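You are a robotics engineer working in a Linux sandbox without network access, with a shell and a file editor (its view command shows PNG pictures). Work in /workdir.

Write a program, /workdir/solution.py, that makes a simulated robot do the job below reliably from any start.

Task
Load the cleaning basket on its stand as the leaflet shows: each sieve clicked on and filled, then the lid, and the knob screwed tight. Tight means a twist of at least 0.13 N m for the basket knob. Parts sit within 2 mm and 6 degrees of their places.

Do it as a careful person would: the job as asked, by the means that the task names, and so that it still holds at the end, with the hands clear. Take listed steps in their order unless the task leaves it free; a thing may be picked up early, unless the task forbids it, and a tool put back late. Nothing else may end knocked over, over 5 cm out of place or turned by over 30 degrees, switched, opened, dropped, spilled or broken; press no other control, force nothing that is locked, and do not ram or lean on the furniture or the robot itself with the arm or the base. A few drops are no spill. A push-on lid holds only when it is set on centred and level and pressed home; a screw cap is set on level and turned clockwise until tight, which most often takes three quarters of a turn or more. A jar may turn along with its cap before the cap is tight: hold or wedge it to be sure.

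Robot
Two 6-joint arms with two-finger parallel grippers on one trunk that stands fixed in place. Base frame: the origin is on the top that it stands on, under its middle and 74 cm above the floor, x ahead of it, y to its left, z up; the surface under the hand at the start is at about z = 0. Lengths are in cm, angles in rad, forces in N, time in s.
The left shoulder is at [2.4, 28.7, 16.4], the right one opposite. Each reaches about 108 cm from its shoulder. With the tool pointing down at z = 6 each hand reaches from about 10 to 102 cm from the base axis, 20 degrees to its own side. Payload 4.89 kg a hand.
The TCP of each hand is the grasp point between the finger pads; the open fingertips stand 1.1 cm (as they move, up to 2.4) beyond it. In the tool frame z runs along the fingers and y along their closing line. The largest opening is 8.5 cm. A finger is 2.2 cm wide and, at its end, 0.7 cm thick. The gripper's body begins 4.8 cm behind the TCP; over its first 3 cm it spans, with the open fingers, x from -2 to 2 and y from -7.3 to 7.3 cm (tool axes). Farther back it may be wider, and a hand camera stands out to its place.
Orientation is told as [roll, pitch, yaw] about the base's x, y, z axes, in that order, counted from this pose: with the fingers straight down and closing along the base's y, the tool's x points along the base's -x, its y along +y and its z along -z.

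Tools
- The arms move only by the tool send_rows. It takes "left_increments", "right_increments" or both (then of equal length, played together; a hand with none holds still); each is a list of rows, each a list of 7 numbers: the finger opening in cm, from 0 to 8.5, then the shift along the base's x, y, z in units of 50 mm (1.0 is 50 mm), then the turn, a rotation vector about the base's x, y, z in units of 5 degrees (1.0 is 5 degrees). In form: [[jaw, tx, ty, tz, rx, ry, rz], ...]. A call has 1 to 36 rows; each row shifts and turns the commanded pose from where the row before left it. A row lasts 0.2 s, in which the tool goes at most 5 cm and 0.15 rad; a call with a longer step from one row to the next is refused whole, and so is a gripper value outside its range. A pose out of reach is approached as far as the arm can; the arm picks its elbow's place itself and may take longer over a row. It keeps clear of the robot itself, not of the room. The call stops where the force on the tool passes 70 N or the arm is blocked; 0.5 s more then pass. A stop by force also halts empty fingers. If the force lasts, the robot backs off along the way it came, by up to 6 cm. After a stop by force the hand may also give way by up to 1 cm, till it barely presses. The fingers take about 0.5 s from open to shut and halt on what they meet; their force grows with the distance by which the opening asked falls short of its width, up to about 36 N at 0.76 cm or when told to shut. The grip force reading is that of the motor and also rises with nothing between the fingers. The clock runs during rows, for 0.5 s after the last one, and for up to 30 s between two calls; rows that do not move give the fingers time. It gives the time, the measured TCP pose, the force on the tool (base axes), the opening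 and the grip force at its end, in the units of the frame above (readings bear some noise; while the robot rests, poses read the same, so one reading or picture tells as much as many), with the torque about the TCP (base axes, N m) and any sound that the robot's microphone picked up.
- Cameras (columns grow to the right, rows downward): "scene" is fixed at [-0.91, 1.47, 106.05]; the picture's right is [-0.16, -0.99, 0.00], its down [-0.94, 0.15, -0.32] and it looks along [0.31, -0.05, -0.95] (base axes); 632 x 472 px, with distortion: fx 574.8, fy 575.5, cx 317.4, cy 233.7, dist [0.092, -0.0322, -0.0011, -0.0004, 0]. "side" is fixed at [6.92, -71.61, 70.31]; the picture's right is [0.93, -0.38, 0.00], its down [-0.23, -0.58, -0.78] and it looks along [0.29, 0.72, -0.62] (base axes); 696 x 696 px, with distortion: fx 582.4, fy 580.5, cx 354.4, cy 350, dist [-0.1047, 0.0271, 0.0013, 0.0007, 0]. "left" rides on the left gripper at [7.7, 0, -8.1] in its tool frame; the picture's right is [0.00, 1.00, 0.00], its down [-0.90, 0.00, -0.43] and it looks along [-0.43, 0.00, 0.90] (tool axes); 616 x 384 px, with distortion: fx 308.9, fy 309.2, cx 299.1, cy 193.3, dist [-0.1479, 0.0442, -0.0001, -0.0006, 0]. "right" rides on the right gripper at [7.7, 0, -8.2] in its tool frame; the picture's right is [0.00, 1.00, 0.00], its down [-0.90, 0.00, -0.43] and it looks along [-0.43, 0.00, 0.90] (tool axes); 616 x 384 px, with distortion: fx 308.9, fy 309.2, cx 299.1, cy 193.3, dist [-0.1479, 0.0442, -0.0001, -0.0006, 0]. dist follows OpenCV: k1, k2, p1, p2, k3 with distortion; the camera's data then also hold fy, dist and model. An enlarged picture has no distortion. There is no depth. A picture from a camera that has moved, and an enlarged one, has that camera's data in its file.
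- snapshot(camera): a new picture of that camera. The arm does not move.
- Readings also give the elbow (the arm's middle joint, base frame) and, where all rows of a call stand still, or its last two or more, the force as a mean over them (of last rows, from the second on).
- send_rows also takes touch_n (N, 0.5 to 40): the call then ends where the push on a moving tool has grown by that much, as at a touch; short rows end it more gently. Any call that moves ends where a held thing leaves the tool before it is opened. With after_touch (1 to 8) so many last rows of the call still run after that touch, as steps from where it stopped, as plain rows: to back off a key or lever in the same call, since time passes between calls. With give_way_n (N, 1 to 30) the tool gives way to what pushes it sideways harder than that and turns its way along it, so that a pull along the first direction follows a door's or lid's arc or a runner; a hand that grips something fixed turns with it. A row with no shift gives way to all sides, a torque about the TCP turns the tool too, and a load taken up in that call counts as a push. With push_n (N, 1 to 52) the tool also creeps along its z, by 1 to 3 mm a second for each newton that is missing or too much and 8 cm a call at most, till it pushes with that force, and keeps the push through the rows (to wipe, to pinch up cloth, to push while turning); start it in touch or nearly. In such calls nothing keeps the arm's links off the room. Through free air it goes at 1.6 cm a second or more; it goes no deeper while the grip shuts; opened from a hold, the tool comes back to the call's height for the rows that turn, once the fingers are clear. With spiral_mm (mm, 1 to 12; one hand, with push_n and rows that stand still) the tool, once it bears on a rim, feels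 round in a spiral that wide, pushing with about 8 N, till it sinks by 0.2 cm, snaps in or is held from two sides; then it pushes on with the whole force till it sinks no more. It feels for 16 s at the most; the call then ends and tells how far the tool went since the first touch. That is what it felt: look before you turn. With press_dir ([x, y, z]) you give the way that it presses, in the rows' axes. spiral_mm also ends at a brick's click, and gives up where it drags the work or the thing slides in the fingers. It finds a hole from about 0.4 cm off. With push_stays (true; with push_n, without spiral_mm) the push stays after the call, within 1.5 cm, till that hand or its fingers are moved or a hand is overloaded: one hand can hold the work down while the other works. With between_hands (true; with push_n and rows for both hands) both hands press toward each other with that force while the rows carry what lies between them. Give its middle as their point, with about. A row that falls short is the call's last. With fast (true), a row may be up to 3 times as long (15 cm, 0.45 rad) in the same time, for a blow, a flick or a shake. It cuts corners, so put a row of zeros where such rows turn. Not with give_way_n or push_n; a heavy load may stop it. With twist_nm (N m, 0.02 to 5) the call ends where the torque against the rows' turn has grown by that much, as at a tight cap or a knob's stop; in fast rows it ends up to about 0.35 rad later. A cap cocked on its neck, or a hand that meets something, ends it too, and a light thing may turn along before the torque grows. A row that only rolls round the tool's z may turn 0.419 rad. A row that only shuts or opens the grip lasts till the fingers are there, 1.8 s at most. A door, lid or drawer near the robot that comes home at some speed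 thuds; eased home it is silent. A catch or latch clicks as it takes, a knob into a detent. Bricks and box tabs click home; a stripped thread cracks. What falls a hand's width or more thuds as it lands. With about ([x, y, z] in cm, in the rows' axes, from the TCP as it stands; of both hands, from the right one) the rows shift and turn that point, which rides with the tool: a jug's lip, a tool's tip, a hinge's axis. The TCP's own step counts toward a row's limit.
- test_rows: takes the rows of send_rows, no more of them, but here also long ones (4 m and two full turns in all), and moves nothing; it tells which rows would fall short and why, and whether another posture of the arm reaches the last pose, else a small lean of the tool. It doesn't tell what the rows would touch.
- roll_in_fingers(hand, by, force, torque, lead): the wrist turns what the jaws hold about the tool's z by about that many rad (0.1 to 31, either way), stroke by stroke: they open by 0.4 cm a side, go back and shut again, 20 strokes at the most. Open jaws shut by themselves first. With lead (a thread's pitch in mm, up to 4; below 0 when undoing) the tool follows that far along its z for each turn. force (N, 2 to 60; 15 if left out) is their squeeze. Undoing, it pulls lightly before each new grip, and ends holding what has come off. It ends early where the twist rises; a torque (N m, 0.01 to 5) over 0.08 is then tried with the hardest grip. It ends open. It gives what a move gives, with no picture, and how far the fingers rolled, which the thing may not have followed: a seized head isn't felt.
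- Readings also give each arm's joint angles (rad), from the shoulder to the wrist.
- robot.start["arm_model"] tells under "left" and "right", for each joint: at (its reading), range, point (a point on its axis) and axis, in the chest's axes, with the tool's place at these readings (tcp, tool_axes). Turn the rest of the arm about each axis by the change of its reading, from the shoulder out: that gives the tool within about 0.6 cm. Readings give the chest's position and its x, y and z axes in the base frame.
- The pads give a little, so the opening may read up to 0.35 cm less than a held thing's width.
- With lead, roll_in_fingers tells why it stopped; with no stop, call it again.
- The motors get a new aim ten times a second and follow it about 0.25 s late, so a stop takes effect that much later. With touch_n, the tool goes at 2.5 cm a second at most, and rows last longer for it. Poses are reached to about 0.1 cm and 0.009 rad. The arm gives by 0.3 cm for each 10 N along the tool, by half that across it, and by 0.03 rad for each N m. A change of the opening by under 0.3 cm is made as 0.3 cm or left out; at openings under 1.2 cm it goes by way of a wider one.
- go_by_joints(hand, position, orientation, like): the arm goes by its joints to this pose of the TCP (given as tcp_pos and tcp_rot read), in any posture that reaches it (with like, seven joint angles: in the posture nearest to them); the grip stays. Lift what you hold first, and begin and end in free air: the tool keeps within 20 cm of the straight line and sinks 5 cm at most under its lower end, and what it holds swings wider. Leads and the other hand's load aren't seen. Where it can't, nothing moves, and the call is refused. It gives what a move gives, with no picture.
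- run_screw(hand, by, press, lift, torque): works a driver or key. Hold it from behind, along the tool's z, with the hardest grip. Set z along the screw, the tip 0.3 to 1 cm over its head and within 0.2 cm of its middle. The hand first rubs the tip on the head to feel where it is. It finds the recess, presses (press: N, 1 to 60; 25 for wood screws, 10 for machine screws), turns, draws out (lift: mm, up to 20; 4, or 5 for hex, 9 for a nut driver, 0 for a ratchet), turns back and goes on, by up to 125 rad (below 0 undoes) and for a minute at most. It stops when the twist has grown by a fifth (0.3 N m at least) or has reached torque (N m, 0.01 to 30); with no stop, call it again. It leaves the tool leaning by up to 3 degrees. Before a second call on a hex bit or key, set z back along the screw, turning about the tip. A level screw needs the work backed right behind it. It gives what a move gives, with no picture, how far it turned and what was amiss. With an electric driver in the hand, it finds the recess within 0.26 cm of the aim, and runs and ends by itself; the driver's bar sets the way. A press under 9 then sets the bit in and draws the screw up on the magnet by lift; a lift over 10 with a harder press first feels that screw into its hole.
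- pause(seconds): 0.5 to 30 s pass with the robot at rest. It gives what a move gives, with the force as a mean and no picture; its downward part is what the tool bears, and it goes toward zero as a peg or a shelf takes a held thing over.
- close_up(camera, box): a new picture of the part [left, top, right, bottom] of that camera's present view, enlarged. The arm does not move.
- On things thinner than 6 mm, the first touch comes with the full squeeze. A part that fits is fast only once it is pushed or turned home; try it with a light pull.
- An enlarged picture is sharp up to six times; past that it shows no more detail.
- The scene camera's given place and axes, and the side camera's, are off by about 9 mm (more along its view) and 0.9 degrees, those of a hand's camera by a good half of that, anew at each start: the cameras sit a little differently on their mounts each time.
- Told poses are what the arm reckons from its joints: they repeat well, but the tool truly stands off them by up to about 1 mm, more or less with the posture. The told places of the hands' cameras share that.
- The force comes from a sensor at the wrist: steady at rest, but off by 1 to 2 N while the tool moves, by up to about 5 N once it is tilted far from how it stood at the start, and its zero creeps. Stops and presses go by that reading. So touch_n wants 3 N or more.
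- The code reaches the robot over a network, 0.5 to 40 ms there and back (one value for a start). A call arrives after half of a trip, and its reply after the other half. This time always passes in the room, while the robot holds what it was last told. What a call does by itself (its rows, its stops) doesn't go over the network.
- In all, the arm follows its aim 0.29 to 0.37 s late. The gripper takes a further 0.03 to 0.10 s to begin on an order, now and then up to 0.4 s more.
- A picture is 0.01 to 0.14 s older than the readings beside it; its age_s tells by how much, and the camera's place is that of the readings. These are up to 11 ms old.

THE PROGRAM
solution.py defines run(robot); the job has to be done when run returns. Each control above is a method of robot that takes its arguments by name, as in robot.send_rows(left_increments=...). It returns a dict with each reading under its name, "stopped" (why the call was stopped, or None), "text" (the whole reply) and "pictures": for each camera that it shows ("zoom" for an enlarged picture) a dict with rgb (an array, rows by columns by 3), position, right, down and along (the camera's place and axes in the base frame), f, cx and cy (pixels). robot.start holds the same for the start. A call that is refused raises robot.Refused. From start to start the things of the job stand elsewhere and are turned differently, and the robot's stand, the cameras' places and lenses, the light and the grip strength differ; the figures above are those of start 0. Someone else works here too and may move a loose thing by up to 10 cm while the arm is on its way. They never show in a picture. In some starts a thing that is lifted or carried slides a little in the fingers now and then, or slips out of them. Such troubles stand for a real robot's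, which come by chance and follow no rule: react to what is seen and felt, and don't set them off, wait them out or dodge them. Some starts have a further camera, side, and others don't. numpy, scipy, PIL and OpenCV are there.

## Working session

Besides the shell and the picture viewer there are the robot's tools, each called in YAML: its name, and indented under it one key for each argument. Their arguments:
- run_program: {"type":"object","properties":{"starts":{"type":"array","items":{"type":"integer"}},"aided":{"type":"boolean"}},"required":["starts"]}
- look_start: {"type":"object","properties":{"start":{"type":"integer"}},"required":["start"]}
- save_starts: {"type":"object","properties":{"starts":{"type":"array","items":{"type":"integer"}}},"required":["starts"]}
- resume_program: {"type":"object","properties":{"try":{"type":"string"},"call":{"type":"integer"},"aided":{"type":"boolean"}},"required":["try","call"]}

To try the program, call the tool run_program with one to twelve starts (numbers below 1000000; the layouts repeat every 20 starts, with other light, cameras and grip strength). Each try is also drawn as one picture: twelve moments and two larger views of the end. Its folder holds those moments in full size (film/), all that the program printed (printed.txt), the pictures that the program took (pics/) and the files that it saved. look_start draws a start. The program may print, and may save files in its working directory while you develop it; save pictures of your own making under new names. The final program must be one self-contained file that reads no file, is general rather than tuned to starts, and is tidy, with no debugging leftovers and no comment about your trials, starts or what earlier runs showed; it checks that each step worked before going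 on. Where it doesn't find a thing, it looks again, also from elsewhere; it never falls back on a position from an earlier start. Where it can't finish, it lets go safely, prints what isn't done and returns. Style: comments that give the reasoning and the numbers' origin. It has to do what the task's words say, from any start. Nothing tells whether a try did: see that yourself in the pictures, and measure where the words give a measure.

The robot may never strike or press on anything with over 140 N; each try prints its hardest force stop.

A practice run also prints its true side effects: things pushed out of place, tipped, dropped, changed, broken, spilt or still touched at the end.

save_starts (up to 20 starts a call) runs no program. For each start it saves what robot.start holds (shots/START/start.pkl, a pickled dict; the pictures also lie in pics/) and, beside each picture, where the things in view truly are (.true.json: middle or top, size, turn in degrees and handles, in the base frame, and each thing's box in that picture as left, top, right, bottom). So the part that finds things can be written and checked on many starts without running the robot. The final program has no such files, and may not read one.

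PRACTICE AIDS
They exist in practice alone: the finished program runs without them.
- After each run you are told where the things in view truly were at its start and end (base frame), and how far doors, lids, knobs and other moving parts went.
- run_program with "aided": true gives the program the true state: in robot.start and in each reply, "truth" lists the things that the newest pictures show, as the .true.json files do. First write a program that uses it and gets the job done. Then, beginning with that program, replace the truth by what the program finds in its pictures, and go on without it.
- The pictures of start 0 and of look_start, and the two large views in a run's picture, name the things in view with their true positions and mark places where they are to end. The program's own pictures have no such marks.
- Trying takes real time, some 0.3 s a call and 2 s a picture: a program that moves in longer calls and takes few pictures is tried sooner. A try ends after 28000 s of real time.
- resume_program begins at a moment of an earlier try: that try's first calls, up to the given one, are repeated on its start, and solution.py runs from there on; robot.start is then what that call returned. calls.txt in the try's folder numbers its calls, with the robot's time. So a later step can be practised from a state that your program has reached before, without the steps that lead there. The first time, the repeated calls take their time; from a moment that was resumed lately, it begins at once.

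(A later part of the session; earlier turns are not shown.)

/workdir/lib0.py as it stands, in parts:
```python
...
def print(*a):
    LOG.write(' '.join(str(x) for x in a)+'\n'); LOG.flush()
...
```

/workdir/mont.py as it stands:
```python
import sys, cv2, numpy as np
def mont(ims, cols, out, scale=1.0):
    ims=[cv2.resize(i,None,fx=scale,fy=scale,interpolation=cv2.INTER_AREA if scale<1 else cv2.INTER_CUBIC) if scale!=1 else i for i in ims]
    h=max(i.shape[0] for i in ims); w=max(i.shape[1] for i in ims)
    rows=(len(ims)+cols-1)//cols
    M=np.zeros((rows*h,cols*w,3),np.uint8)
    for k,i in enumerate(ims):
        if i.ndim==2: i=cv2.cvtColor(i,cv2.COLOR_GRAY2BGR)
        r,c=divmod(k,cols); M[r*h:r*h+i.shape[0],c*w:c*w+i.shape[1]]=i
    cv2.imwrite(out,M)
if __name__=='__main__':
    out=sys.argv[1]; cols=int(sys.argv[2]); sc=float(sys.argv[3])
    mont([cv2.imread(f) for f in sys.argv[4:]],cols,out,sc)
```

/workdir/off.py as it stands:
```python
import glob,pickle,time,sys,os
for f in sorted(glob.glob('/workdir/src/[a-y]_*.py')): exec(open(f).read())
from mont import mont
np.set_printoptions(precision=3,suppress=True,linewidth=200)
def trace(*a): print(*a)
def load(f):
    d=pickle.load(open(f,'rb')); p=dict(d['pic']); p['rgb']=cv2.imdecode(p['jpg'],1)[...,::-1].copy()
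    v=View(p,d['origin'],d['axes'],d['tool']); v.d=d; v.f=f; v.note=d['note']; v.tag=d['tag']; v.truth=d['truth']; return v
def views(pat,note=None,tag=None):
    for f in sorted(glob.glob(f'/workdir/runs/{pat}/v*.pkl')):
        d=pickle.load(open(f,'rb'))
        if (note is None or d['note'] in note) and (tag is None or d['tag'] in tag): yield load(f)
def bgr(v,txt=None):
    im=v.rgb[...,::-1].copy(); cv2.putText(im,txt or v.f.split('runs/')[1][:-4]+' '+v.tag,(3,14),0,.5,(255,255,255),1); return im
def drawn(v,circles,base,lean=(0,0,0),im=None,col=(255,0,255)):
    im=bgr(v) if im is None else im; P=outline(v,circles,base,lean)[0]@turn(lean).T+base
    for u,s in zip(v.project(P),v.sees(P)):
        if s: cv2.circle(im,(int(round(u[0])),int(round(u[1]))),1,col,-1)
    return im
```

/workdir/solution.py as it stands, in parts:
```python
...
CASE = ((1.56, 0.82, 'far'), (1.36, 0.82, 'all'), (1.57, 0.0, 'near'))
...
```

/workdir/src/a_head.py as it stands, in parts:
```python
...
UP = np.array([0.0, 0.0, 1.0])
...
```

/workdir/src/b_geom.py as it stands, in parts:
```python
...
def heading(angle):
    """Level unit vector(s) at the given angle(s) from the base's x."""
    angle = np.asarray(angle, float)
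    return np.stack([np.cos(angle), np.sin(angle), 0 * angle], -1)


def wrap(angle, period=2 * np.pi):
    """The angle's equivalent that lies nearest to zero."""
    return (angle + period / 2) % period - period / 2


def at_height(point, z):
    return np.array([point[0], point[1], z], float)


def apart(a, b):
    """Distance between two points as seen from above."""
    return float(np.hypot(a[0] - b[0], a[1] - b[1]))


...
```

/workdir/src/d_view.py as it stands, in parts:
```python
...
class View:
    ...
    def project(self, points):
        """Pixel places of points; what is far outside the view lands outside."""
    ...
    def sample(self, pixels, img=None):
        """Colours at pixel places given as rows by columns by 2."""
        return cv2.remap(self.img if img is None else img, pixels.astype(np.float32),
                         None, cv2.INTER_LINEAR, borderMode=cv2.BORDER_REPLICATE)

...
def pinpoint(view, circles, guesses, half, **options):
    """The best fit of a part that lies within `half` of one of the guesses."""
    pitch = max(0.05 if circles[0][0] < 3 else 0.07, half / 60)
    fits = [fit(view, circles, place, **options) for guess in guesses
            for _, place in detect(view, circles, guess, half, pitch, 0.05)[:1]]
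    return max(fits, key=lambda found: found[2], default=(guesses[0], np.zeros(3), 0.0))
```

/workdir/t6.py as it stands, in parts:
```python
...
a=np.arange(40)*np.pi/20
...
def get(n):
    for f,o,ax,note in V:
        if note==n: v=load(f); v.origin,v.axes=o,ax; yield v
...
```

View /workdir/v/a.png

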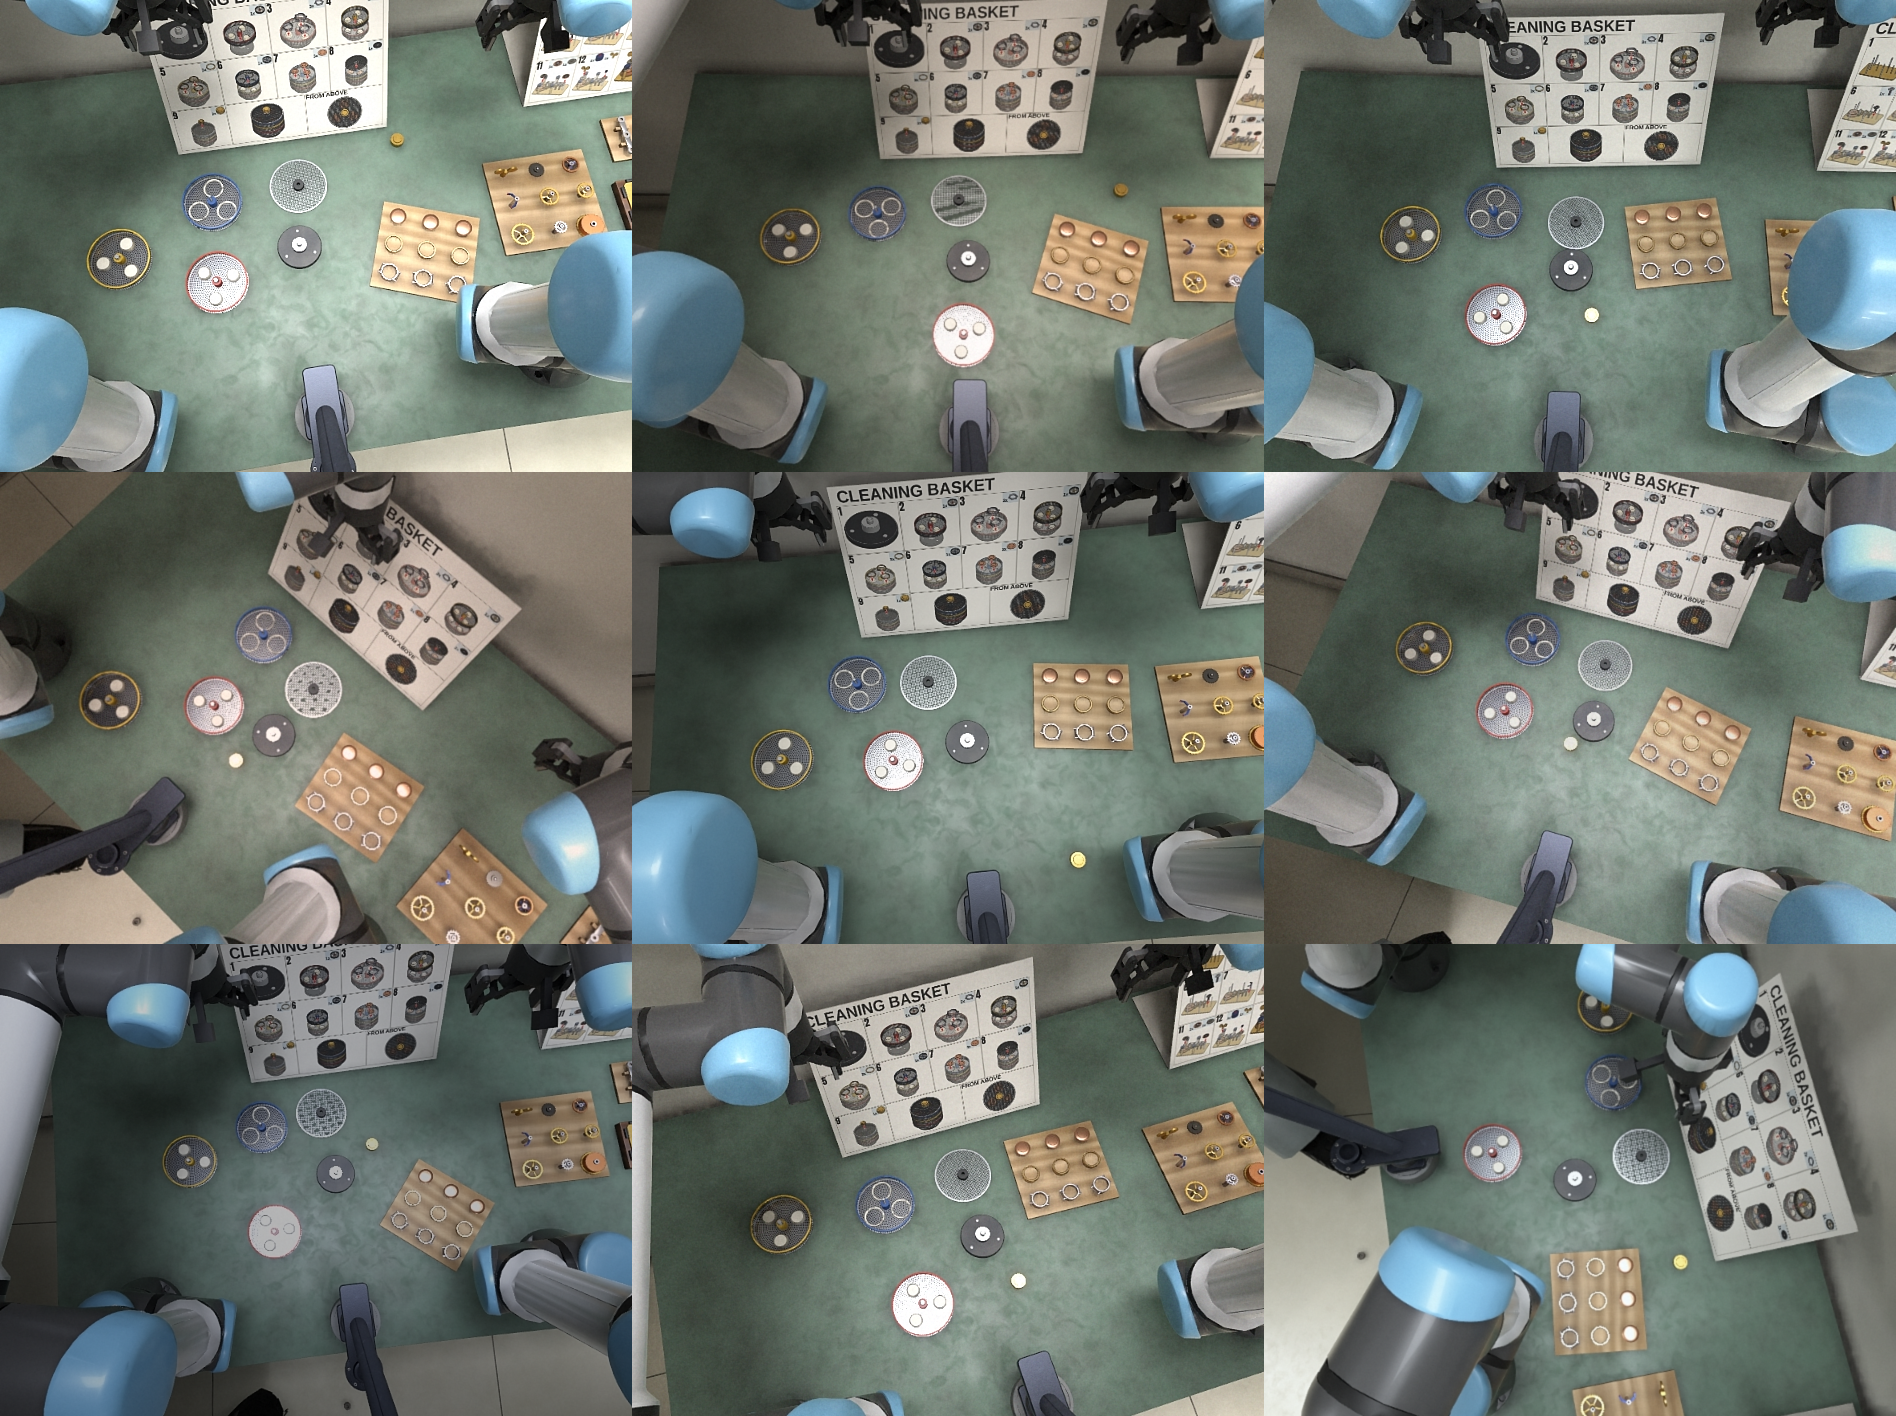

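View /workdir/v/b.png

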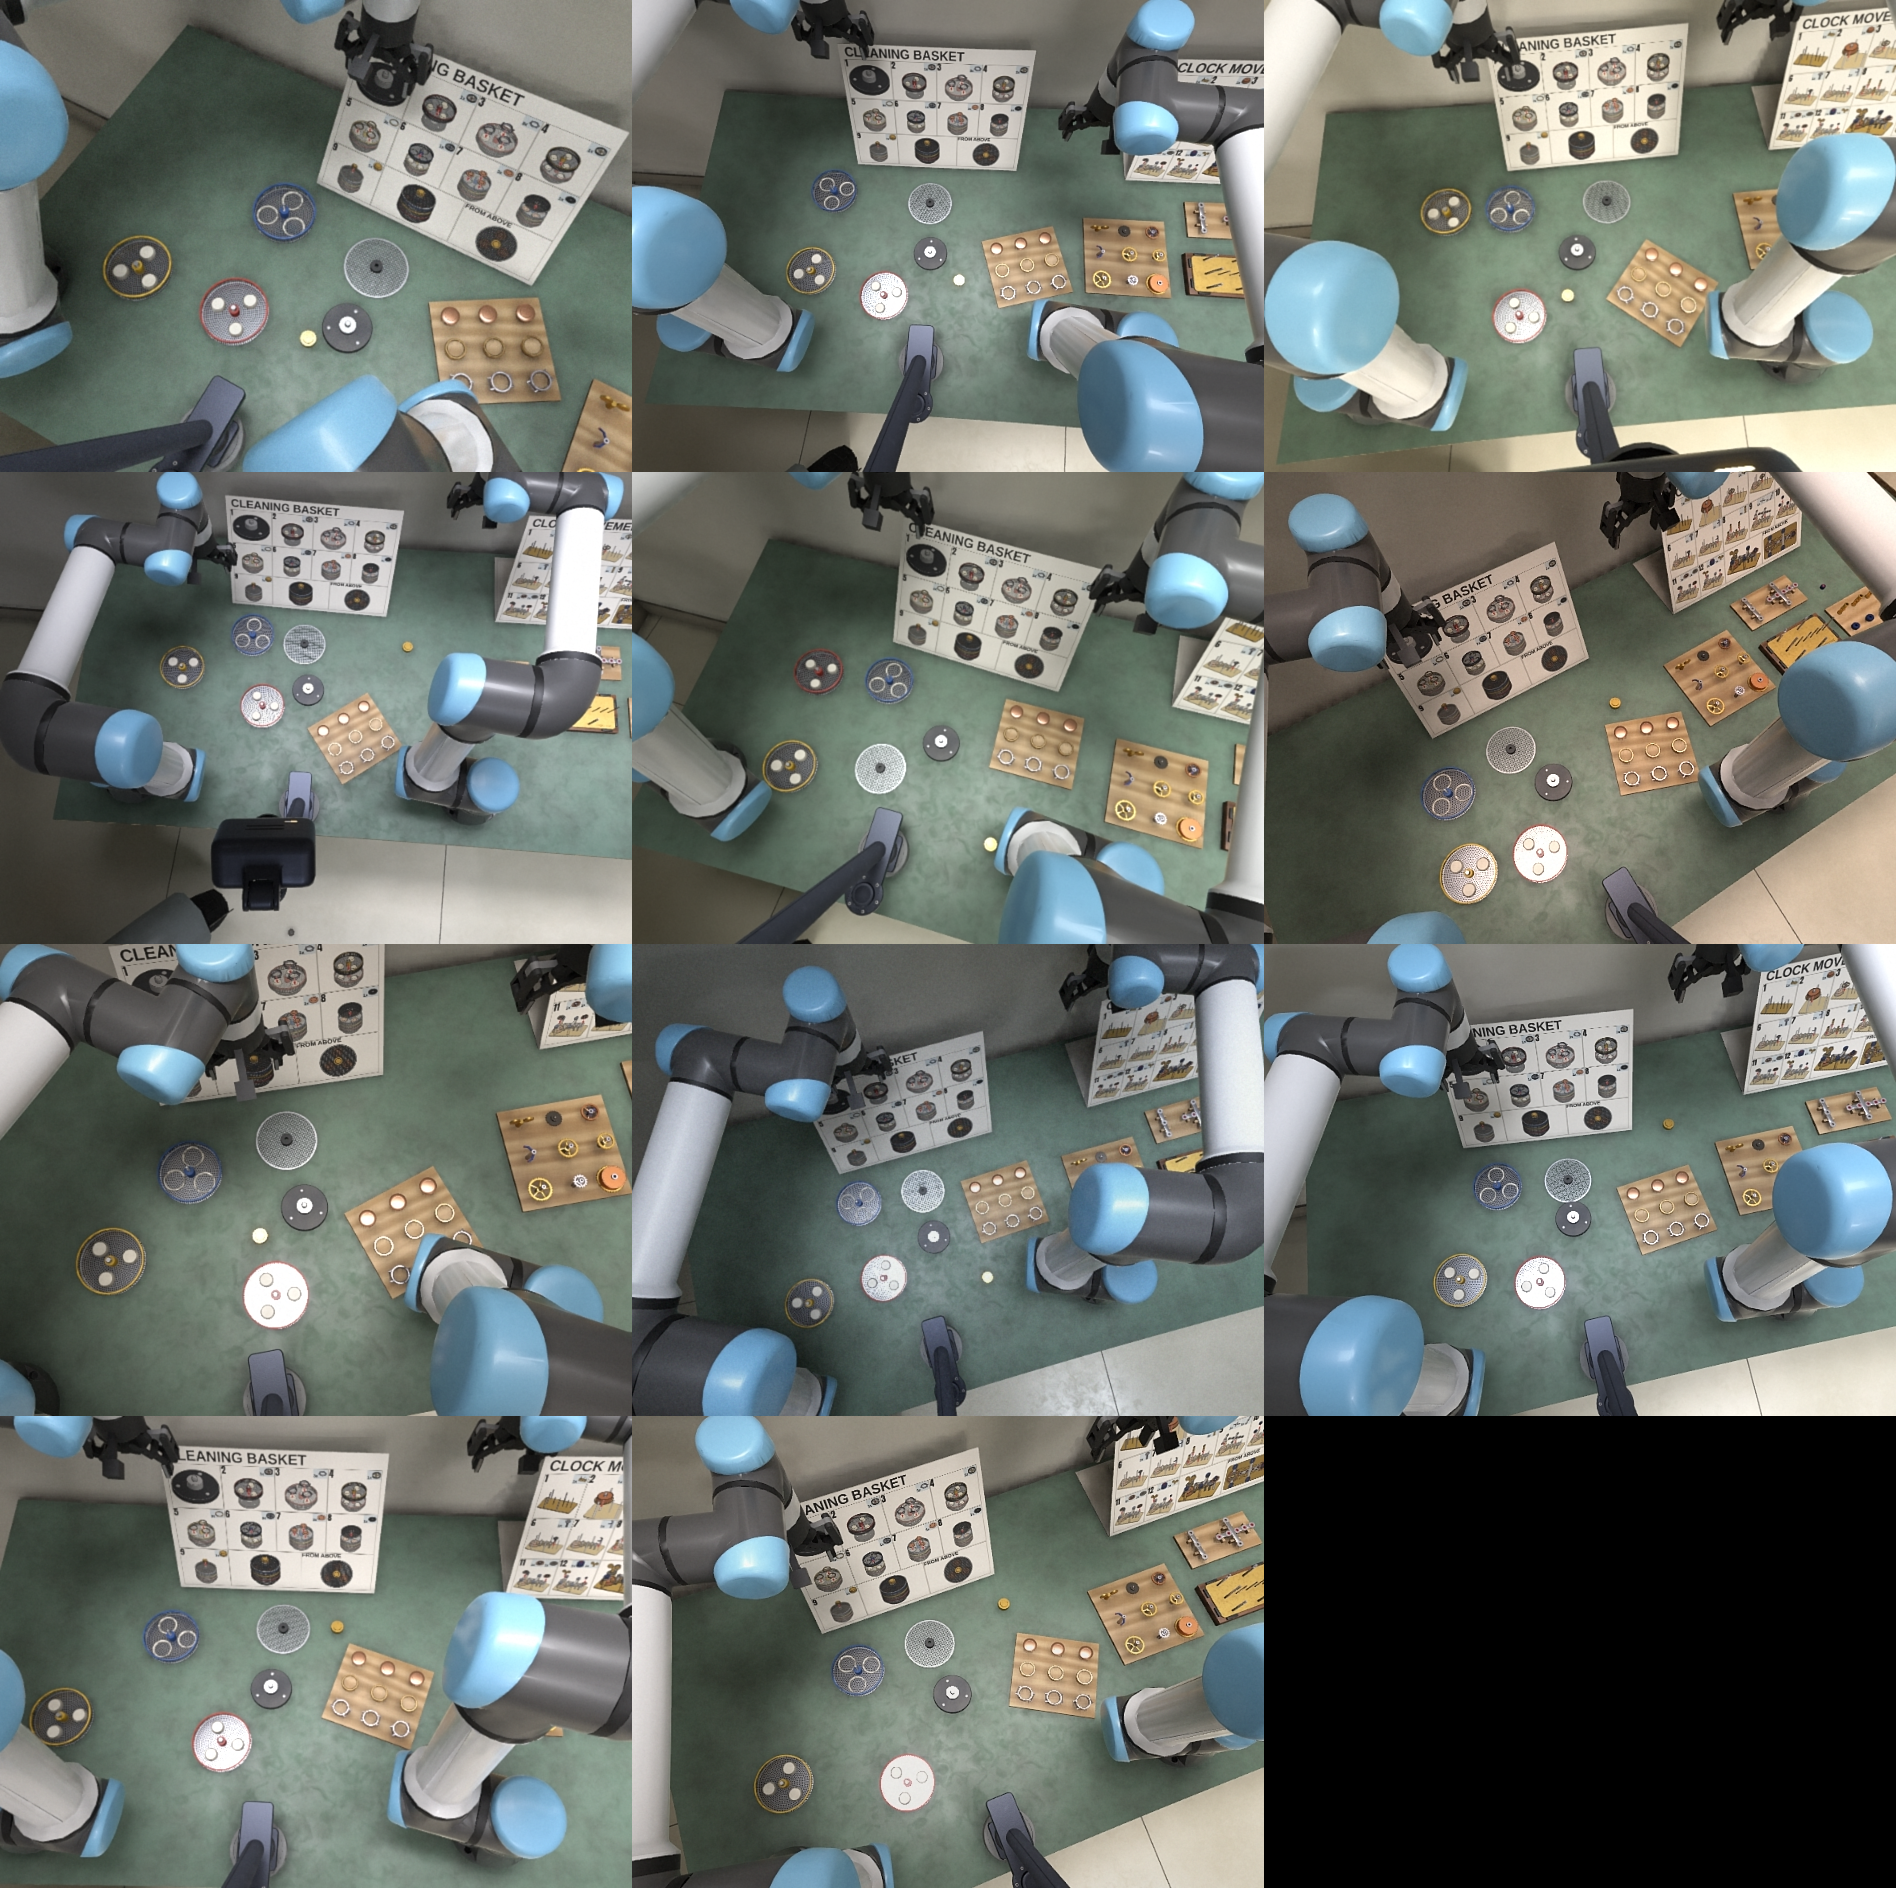

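```bash
cd /workdir; for r in 011 013; do echo == $r; sed -n '/^def run/,$p' runs/${r}_start4/solution.py; cut -c1-260 runs/${r}_start4/log.txt | tail -22; done; tail -32 runs/008_start4/log.txt | cut -c1-200
```

```text
== 011
def run(robot):
    a=A(robot); R=H(a,'right'); v=np.array; Z=v([0,0,1.]); R.jaw=0; h='right'; U=1/np.radians(5)
    t0=time.time()
    def tr():
        r=robot.snapshot(camera='side'); print('    ',[(t['name'][:8],t['yaw'],t['centre'][2]) for t in r['truth'] if 'sieve' in t['name'] or 'lid' in t['name'] or 'knob' in t['name']])
    n=5; lead=0.095/2/np.pi*0.4/5
    for s in range(8):
        r=a.send(h,[[0,0,0,-lead,0,0,-0.4*U]]*(n if s<7 else 7),twist_nm=0.1); R.pr('turn')
        if r['stopped'] or s==7: break
        n=13
        a.send(h,[[3.3,0,0,0,0,0,0]]+[[3.3,0,0,0,0,0,0.4*U]]*n+[[0,0,0,0,0,0,0]])
    tr()
    for i in range(22):
        a.send(h,[[0,0,0,0,0,0,-0.1*U]]+[[0,0,0,0,0,0,0]]*2); r=a.last; print('creep',r['right_tcp_rot'][2],r['right_wrist_torque'][2],r['right_grip_width'],r['right_contact_force'][2],r.get('heard'))
        if r['right_wrist_torque'][2]>0.1 and i%2: tr()
        if r.get('heard'): break
    tr()
    print(time.time()-t0)
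    R.grip(3.6); R.sync(); R.go(R.p+8*Z)
creep -0.299 0.04 2.67 0.1 None
creep -0.398 0.02 2.67 -0.1 None
creep -0.496 0.02 2.67 0.2 None
creep -0.599 0.03 2.67 0.5 None
creep -0.7 0.03 2.67 0.7 None
creep -0.796 0.03 2.67 0.1 None
creep -0.9 0.03 2.67 0.8 None
creep -0.998 0.03 2.67 0.0 None
creep -1.098 0.04 2.67 0.2 None
creep -1.195 0.06 2.67 0.5 None
creep -1.299 0.07 2.67 0.7 None
creep -1.4 0.09 2.67 0.2 None
creep -1.496 0.04 2.64 0.8 None
creep -1.599 0.11 2.64 0.5 None
     [('gauze li', -174.0, 9.7), ('red rimm', 149.0, 3.8), ('yellow r', -91.0, 6.1), ('blue rim', 151.0, 9.0), ('basket k', 42.0, 11.0)]
creep -1.695 0.13 2.61 0.1 None
creep -1.794 0.13 2.61 0.0 None
     [('gauze li', -177.0, 9.7), ('red rimm', 148.0, 3.8), ('yellow r', -93.0, 6.1), ('blue rim', 148.0, 9.0), ('basket k', 32.0, 11.0)]
     [('gauze li', -177.0, 9.7), ('red rimm', 148.0, 3.8), ('yellow r', -93.0, 6.1), ('blue rim', 148.0, 9.0), ('basket k', 32.0, 11.0)]
217.79048585891724
grip 441.6 [30.48, -0.04, 13.3] [-0.003, 0.0, -1.803] F [1.4, 1.3, 0.4] T [-0.19, 0.21, 0.0] w 3.65 0.1 [] []
go 442.7 [30.5, 0.02, 21.28] [-0.003, 0.002, -1.803] F [0.9, 1.0, 0.0] T [-0.12, 0.13, -0.01] w 3.65 0.1 [] []
== 013
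def run(robot):
    a=A(robot); R=H(a,'right'); v=np.array; Z=v([0,0,1.]); R.jaw=0; h='right'; U=1/np.radians(5)
    def tr():
        r=robot.snapshot(camera='side'); print('    ',[(t['name'][:8],t['yaw'],t['centre'][2]) for t in r['truth'] if 'sieve' in t['name'] or 'lid' in t['name'] or 'knob' in t['name']])
    def pr(tag):
        r=a.last; print(tag,r['t'],r['right_tcp_rot'][2],r['right_wrist_torque'][2],r['right_grip_width'],r['right_contact_force'][2],r.get('heard'))
    a.send(h,[[3.5,0,0,0,0,0,0]]+[[3.5,0,0,-0.08/5,0,0,0.4*U]]*8+[[0,0,0,0,0,0,0]]); R.pr('regrip')
    a.send(h,[[0,0,0,0,0,0,-0.35*U]]); pr('q'); tr()
    for i in range(3):
        a.send(h,[[0,0,0,0,0,0,-0.41*U]]); pr('q'); tr()
    a.send(h,[[0,0,0,0,0,0,0]]*10); pr('wait'); tr()
    a.send(h,[[0,0,0,0,0,0,-0.41*U]]*2); pr('q'); tr()
    R.grip(3.6); R.sync(); R.go(R.p+8*Z)
    tr()
regrip 433.2 [30.52, -0.07, 12.69] [0.002, 0.0, 2.204] F [1.6, 1.1, 0.8] T [-0.15, 0.19, 0.03] w 2.67 32.7 [] []
q 434.1 1.855 0.1 2.67 0.6 None
     [('gauze li', -174.0, 9.7), ('red rimm', 149.0, 3.8), ('yellow r', -91.0, 6.1), ('blue rim', 151.0, 9.0), ('basket k', 50.0, 11.0)]
q 435.1 1.447 0.19 2.61 0.6 None
     [('gauze li', -175.0, 9.7), ('red rimm', 148.0, 3.8), ('yellow r', -92.0, 6.1), ('blue rim', 150.0, 9.0), ('basket k', 37.0, 11.0)]
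q 436.0 1.044 0.26 2.64 0.9 None
     [('gauze li', -179.0, 9.6), ('red rimm', 147.0, 3.8), ('yellow r', -94.0, 6.1), ('blue rim', 146.0, 9.0), ('basket k', 19.0, 11.0)]
q 436.9 0.623 0.11 2.64 0.6 None
     [('gauze li', 178.0, 9.6), ('red rimm', 147.0, 3.8), ('yellow r', -96.0, 6.1), ('blue rim', 143.0, 9.0), ('basket k', 15.0, 11.0)]
wait 439.7 0.621 0.05 2.64 0.4 None
     [('gauze li', 178.0, 9.6), ('red rimm', 147.0, 3.8), ('yellow r', -96.0, 6.1), ('blue rim', 143.0, 9.0), ('basket k', 15.0, 11.0)]
q 440.8 -0.185 0.26 2.64 1.1 None
     [('gauze li', 173.0, 9.6), ('red rimm', 146.0, 3.8), ('yellow r', -99.0, 6.1), ('blue rim', 138.0, 9.0), ('basket k', 9.0, 11.0)]
grip 442.2 [30.45, -0.03, 12.62] [0.002, 0.0, -0.197] F [1.2, 1.5, 0.9] T [-0.2, 0.16, 0.01] w 3.65 0.0 [] []
go 443.3 [30.5, -0.03, 20.66] [0.003, 0.0, -0.197] F [0.2, 0.5, 0.3] T [-0.07, 0.03, 0.0] w 3.65 0.1 [] []
     [('gauze li', 173.0, 9.6), ('red rimm', 146.0, 3.8), ('yellow r', -99.0, 6.1), ('blue rim', 138.0, 9.0), ('basket k', 9.0, 11.0)]
go 313.4 [35.0, -24.9, 22.04] [0.004, 0.002, 0.0] F [0.8, 1.2, 0.7] T [-0.16, 0.13, 0.0] w 3.51 0.0 [] []
go 315.3 [43.25, 6.45, 12.02] [0.005, 0.002, 0.002] F [-0.1, 0.3, 0.9] T [-0.08, -0.01, 0.0] w 3.19 0.0 [] []
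found {'name': 'gauze lid', 'centre': [43.3, 6.5, 0.6], 'size': [11.3, 11.3, 1.1], 'yaw': -175.0, 'tilt': 0, 'foot_top_z': [0.0, 1.1]}
go 317.0 [43.3, 6.54, 2.87] [-0.005, -0.006, 0.002] F [0.1, 0.1, 1.0] T [-0.04, 0.02, -0.01] w 3.19 0.1 [] []
fine 317.9 [43.26, 6.45, 2.84] [-0.005, -0.006, 0.002] F [0.0, 0.7, 0.9] T [-0.12, 0.01, -0.02] w 3.19 0.1 [] []
fine 318.9 [43.3, 6.56, 2.86] [-0.007, -0.005, 0.002] F [0.0, 0.7, 0.6] T [-0.11, 0.02, -0.01] w 3.19 0.1 [] []
fine 319.8 [43.28, 6.45, 2.83] [-0.005, -0.005, 0.001] F [0.3, 0.1, 0.5] T [-0.05, 0.05, -0.01] w 3.19 0.1 [] []
grip 321.1 [43.27, 6.45, 2.83] [-0.007, -0.005, 0.002] F [0.0, 0.0, 0.7] T [-0.04, 0.03, -0.02] w 2.2 32.7 [] []
go 322.4 [43.3, 6.51, 15.94] [0.0, 0.0, -0.004] F [0.0, 0.1, 0.0] T [-0.04, 0.01, -0.02] w 2.2 32.1 [] []
go 323.9 [30.53, -0.04, 16.11] [0.0, 0.0, -0.004] F [0.2, 0.0, 0.2] T [-0.03, 0.04, -0.02] w 2.2 32.9 [] []
go 324.8 [30.58, -0.04, 14.52] [0.0, 0.002, 0.005] F [-0.3, -0.2, 0.6] T [0.0, -0.04, -0.01] w 2.2 32.9 [] []
fine 325.8 [30.59, -0.04, 14.6] [-0.001, 0.0, 0.005] F [-0.2, -0.1, 0.5] T [-0.01, -0.01, 0.0] w 2.2 32.9 [] []
fine 326.7 [30.59, -0.04, 14.6] [-0.001, 0.0, 0.005] F [0.0, 0.0, 0.4] T [-0.03, 0.01, 0.0] w 2.2 32.3 [] []
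fine 327.6 [30.59, -0.04, 14.6] [-0.001, 0.0, 0.005] F [0.0, 0.0, 0.5] T [-0.02, 0.01, -0.01] w 2.2 32.6 [] []
set 334.0 [30.51, -0.04, 11.96] [-0.001, 0.0, 0.005] F [0.5, 0.0, 1.4] T [-0.02, 0.07, -0.01] w 2.2 32.5 ["stopped in row 29 (left hand): the force on the tool changed by as much as was asked; the com
grip 335.3 [30.51, -0.04, 11.96] [-0.001, 0.0, 0.005] F [0.6, 0.0, 0.8] T [-0.03, 0.1, -0.01] w 2.96 0.0 [] []
go 336.4 [30.55, -0.01, 19.96] [-0.001, 0.0, 0.005] F [0.5, 0.0, 0.1] T [-0.03, 0.07, -0.02] w 2.96 0.2 [] []
go 338.5 [34.94, 24.99, 22.02] [0.0, 0.0, -0.002] F [0.5, -1.0, 0.8] T [0.12, 0.07, -0.02] w 2.96 0.0 [] []
go 340.4 [14.02, -15.04, 11.98] [-0.002, 0.0, 0.0] F [1.6, 0.4, 0.3] T [-0.03, 0.24, 0.0] w 3.51 0.1 [] []
go 341.6 [7.39, -17.43, 10.03] [0.0, 0.0, 0.0] F [1.6, 0.6, 0.0] T [-0.07, 0.26, 0.01] w 3.51 0.0 [] []
found {'name': 'basket knob', 'centre': [7.4, -17.5, 0.9], 'size': [2.7, 2.7, 1.7], 'yaw': 53.0, 'tilt': 0, 'foot_top_z': [0.0, 1.7]}
go 343.1 [7.36, -17.5, 3.38] [0.0, 0.002, 0.0] F [1.4, 1.2, 0.8] T [-0.16, 0.22, 0.03] w 3.51 0.1 [] []
fine 344.0 [7.36, -17.5, 3.38] [0.0, 0.002, 0.0] F [1.5, 1.3, 0.6] T [-0.17, 0.22, 0.01] w 3.51 0.1 [] []
fine 344.9 [7.36, -17.5, 3.38] [0.0, 0.002, 0.0] F [1.6, 1.2, 0.8] T [-0.17, 0.23, 0.03] w 3.51 0.2 [] []
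fine 345.8 [7.36, -17.5, 3.38] [0.0, 0.002, 0.0] F [1.5, 1.4, 0.7] T [-0.19, 0.22, 0.02] w 3.51 0.0 [] []
grip 347.1 [7.36, -17.5, 3.38] [0.0, 0.002, 0.0] F [1.7, 1.4, 0.7] T [-0.16, 0.22, 0.01] w 2.67 32.6 [] []
go 348.4 [7.35, -17.56, 15.87] [0.002, -0.002, 0.0] F [1.4, 0.8, -0.7] T [-0.11, 0.22, 0.0] w 2.67 32.4 [] []
go 350.7 [30.49, -0.03, 16.03] [0.0, 0.0, 0.0] F [0.2, 0.5, -0.5] T [-0.09, 0.04, 0.0] w 2.67 32.9 [] []
go 351.6 [30.48, -0.08, 14.86] [-0.002, 0.002, 0.0] F [1.7, 0.9, -0.3] T [-0.13, 0.24, 0.02] w 2.67 32.7 [] []
fine 352.5 [30.49, -0.08, 14.86] [-0.002, 0.002, 0.0] F [1.8, 0.7, -0.1] T [-0.1, 0.26, 0.02] w 2.67 32.7 [] []
fine 353.4 [30.49, -0.03, 14.78] [-0.002, 0.002, 0.0] F [1.6, 0.8, -0.5] T [-0.1, 0.22, 0.02] w 2.67 33.2 [] []
set 355.6 [30.5, -0.02, 14.2] [-0.002, 0.002, 0.0] F [0.9, 0.4, 0.4] T [-0.11, 0.17, 0.02] w 2.67 32.6 ["stopped in row 8 (right hand): the force on the tool changed by as much as was asked; the comma
```

```bash
cd /workdir; python - <<'E'
from off import *
import collections
c=collections.Counter()
for f in sorted(glob.glob('runs/01[45]*/v*.pkl')):
    d=pickle.load(open(f,'rb')); c[(f.split('/')[1][:3],d['tag'],str(d['note']))]+=1
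for k,v in sorted(c.items()): print(k,v)
E
cat t6.py
```

```text
('014', 'calibrate', 'cal') 90
('014', 'run', 'bezel') 13
('014', 'run', 'blue') 7
('014', 'run', 'copper') 14
('014', 'run', 'gauze') 7
('014', 'run', 'knob') 7
('014', 'run', 'red') 7
('014', 'run', 'steel') 11
('014', 'run', 'survey') 32
('014', 'run', 'tile') 32
('014', 'run', 'yellow') 6
('015', 'calibrate', 'cal') 24
('015', 'run', 'bezel') 6
('015', 'run', 'blue') 6
('015', 'run', 'copper') 6
('015', 'run', 'gauze') 6
('015', 'run', 'knob') 6
('015', 'run', 'red') 18
('015', 'run', 'stand') 24
('015', 'run', 'steel') 6
('015', 'run', 'survey') 6
('015', 'run', 'yellow') 6
from off import *
M={'red':(SIEVE,0,5.49,2.09),'yellow':(SIEVE,0,5.49,2.09),'blue':(BLUE,0,5.49,2.09),'gauze':(LID,0,5.49,.3),'steel':(CASE,1.6,1.45,.82),'bezel':(BEZEL,1.6,1.54,.5),'copper':(COVER,1.6,1.2,.45),'knob':(KNOB,0,1.1,1.53)}
a=np.arange(40)*np.pi/20
def lc(c): c=np.log(c+3); return np.array([c[0]-c[1],c[2]-c[1],c[1]])
V=[]
for f,o,ax in pickle.load(open('remount.pkl','rb')):
    d=pickle.load(open(f,'rb'))
    if d['note'] in M: V.append((f,o,ax,d['note']))
def get(n):
    for f,o,ax,note in V:
        if note==n: v=load(f); v.origin,v.axes=o,ax; yield v
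if __name__=='__main__':
 for n,(m,z,r,h) in M.items():
    E=[];X=[]
    for v in get(n):
        t=[t for t in v.truth if n in t['name']]
        if not t: continue
        t=min(t,key=lambda t:apart(t['centre'],v.tool[0])); P=at_height(t['centre'],z); big=m[0][0]>3
        if apart(P,v.tool[0])>6: continue
        b,l,mt=pinpoint(v,m,[P+[.33,.12,0]],1.5); b2,l2,mt2=fit(v,m,b,slack=(1,1,1,.2,.2))
        E.append([mt,*(b-P)[:2],(b2-b)@-v.tool[1][:,0],b2[2]-z,np.linalg.norm(l2),*lc(v.colour(b+r*heading(a)+h*UP))])
        x=[]
        for k in (('red','blue','gauze') if big else ('steel','bezel','copper','knob')):
            ray=b+h*UP-v.origin
            x.append(pinpoint(v,M[k][0],[at_height(v.origin+ray*(zz+M[k][3]-v.origin[2])/ray[2],zz) for zz in ((0,) if big else (0,.85,1.6))],.7)[2])
        X.append(np.r_[x,mt-np.array(x)])
    E=np.array(E); X=np.array(X); k=X.shape[1]//2; print(n,len(E),'\n  mean',E.mean(0),'\n  min ',E.min(0),'\n  max ',E.max(0),'\n  others max',X.max(0)[:k],'margin',X.min(0)[k:])
```

```bash
cd /workdir; python - <<'E'
from t6 import *
ims=[]
for v in list(get('steel'))[:8]:
    t=min([t for t in v.truth if 'steel' in t['name']],key=lambda t:apart(t['centre'],v.tool[0])); P=at_height(t['centre'],1.6)
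    b,l,m=pinpoint(v,CASE,[P],1.5); y=np.radians(t['yaw']); u,w=heading(y),heading(y+np.pi/2)
    g=np.arange(-2.5,2.5,.0125); G=b+g[None,:,None]*u+g[::-1,None,None]*w+.6*UP
    im=v.sample(v.project(G),v.rgb)[...,::-1].copy()
    for k in(-2,-1,0,1,2):
        p=int((k+2.5)/.0125); im[:6,p]=0; im[-6:,p]=0; im[p,:6]=0; im[p,-6:]=0
    cv2.putText(im,f"{np.degrees(wrap(np.arctan2(*(v.origin-b)[1::-1])-y)):.0f}",(5,25),0,.7,(255,0,0),2)
    ims.append(im)
mont(ims,4,'v/a.png')
ims=[]
for n in('red','yellow','blue'):
  for v in list(get(n))[1:4]:
    ims.append(cv2.resize(bgr(v),None,fx=400/v.rgb.shape[1],fy=400/v.rgb.shape[1]))
for v in list(views('014_start[0-2]',tag=['calibrate']))[3::12]: ims.append(cv2.resize(bgr(v),None,fx=400/v.rgb.shape[1],fy=400/v.rgb.shape[1]))
mont(ims,4,'v/b.png')
E
```

```text
(no output)
```

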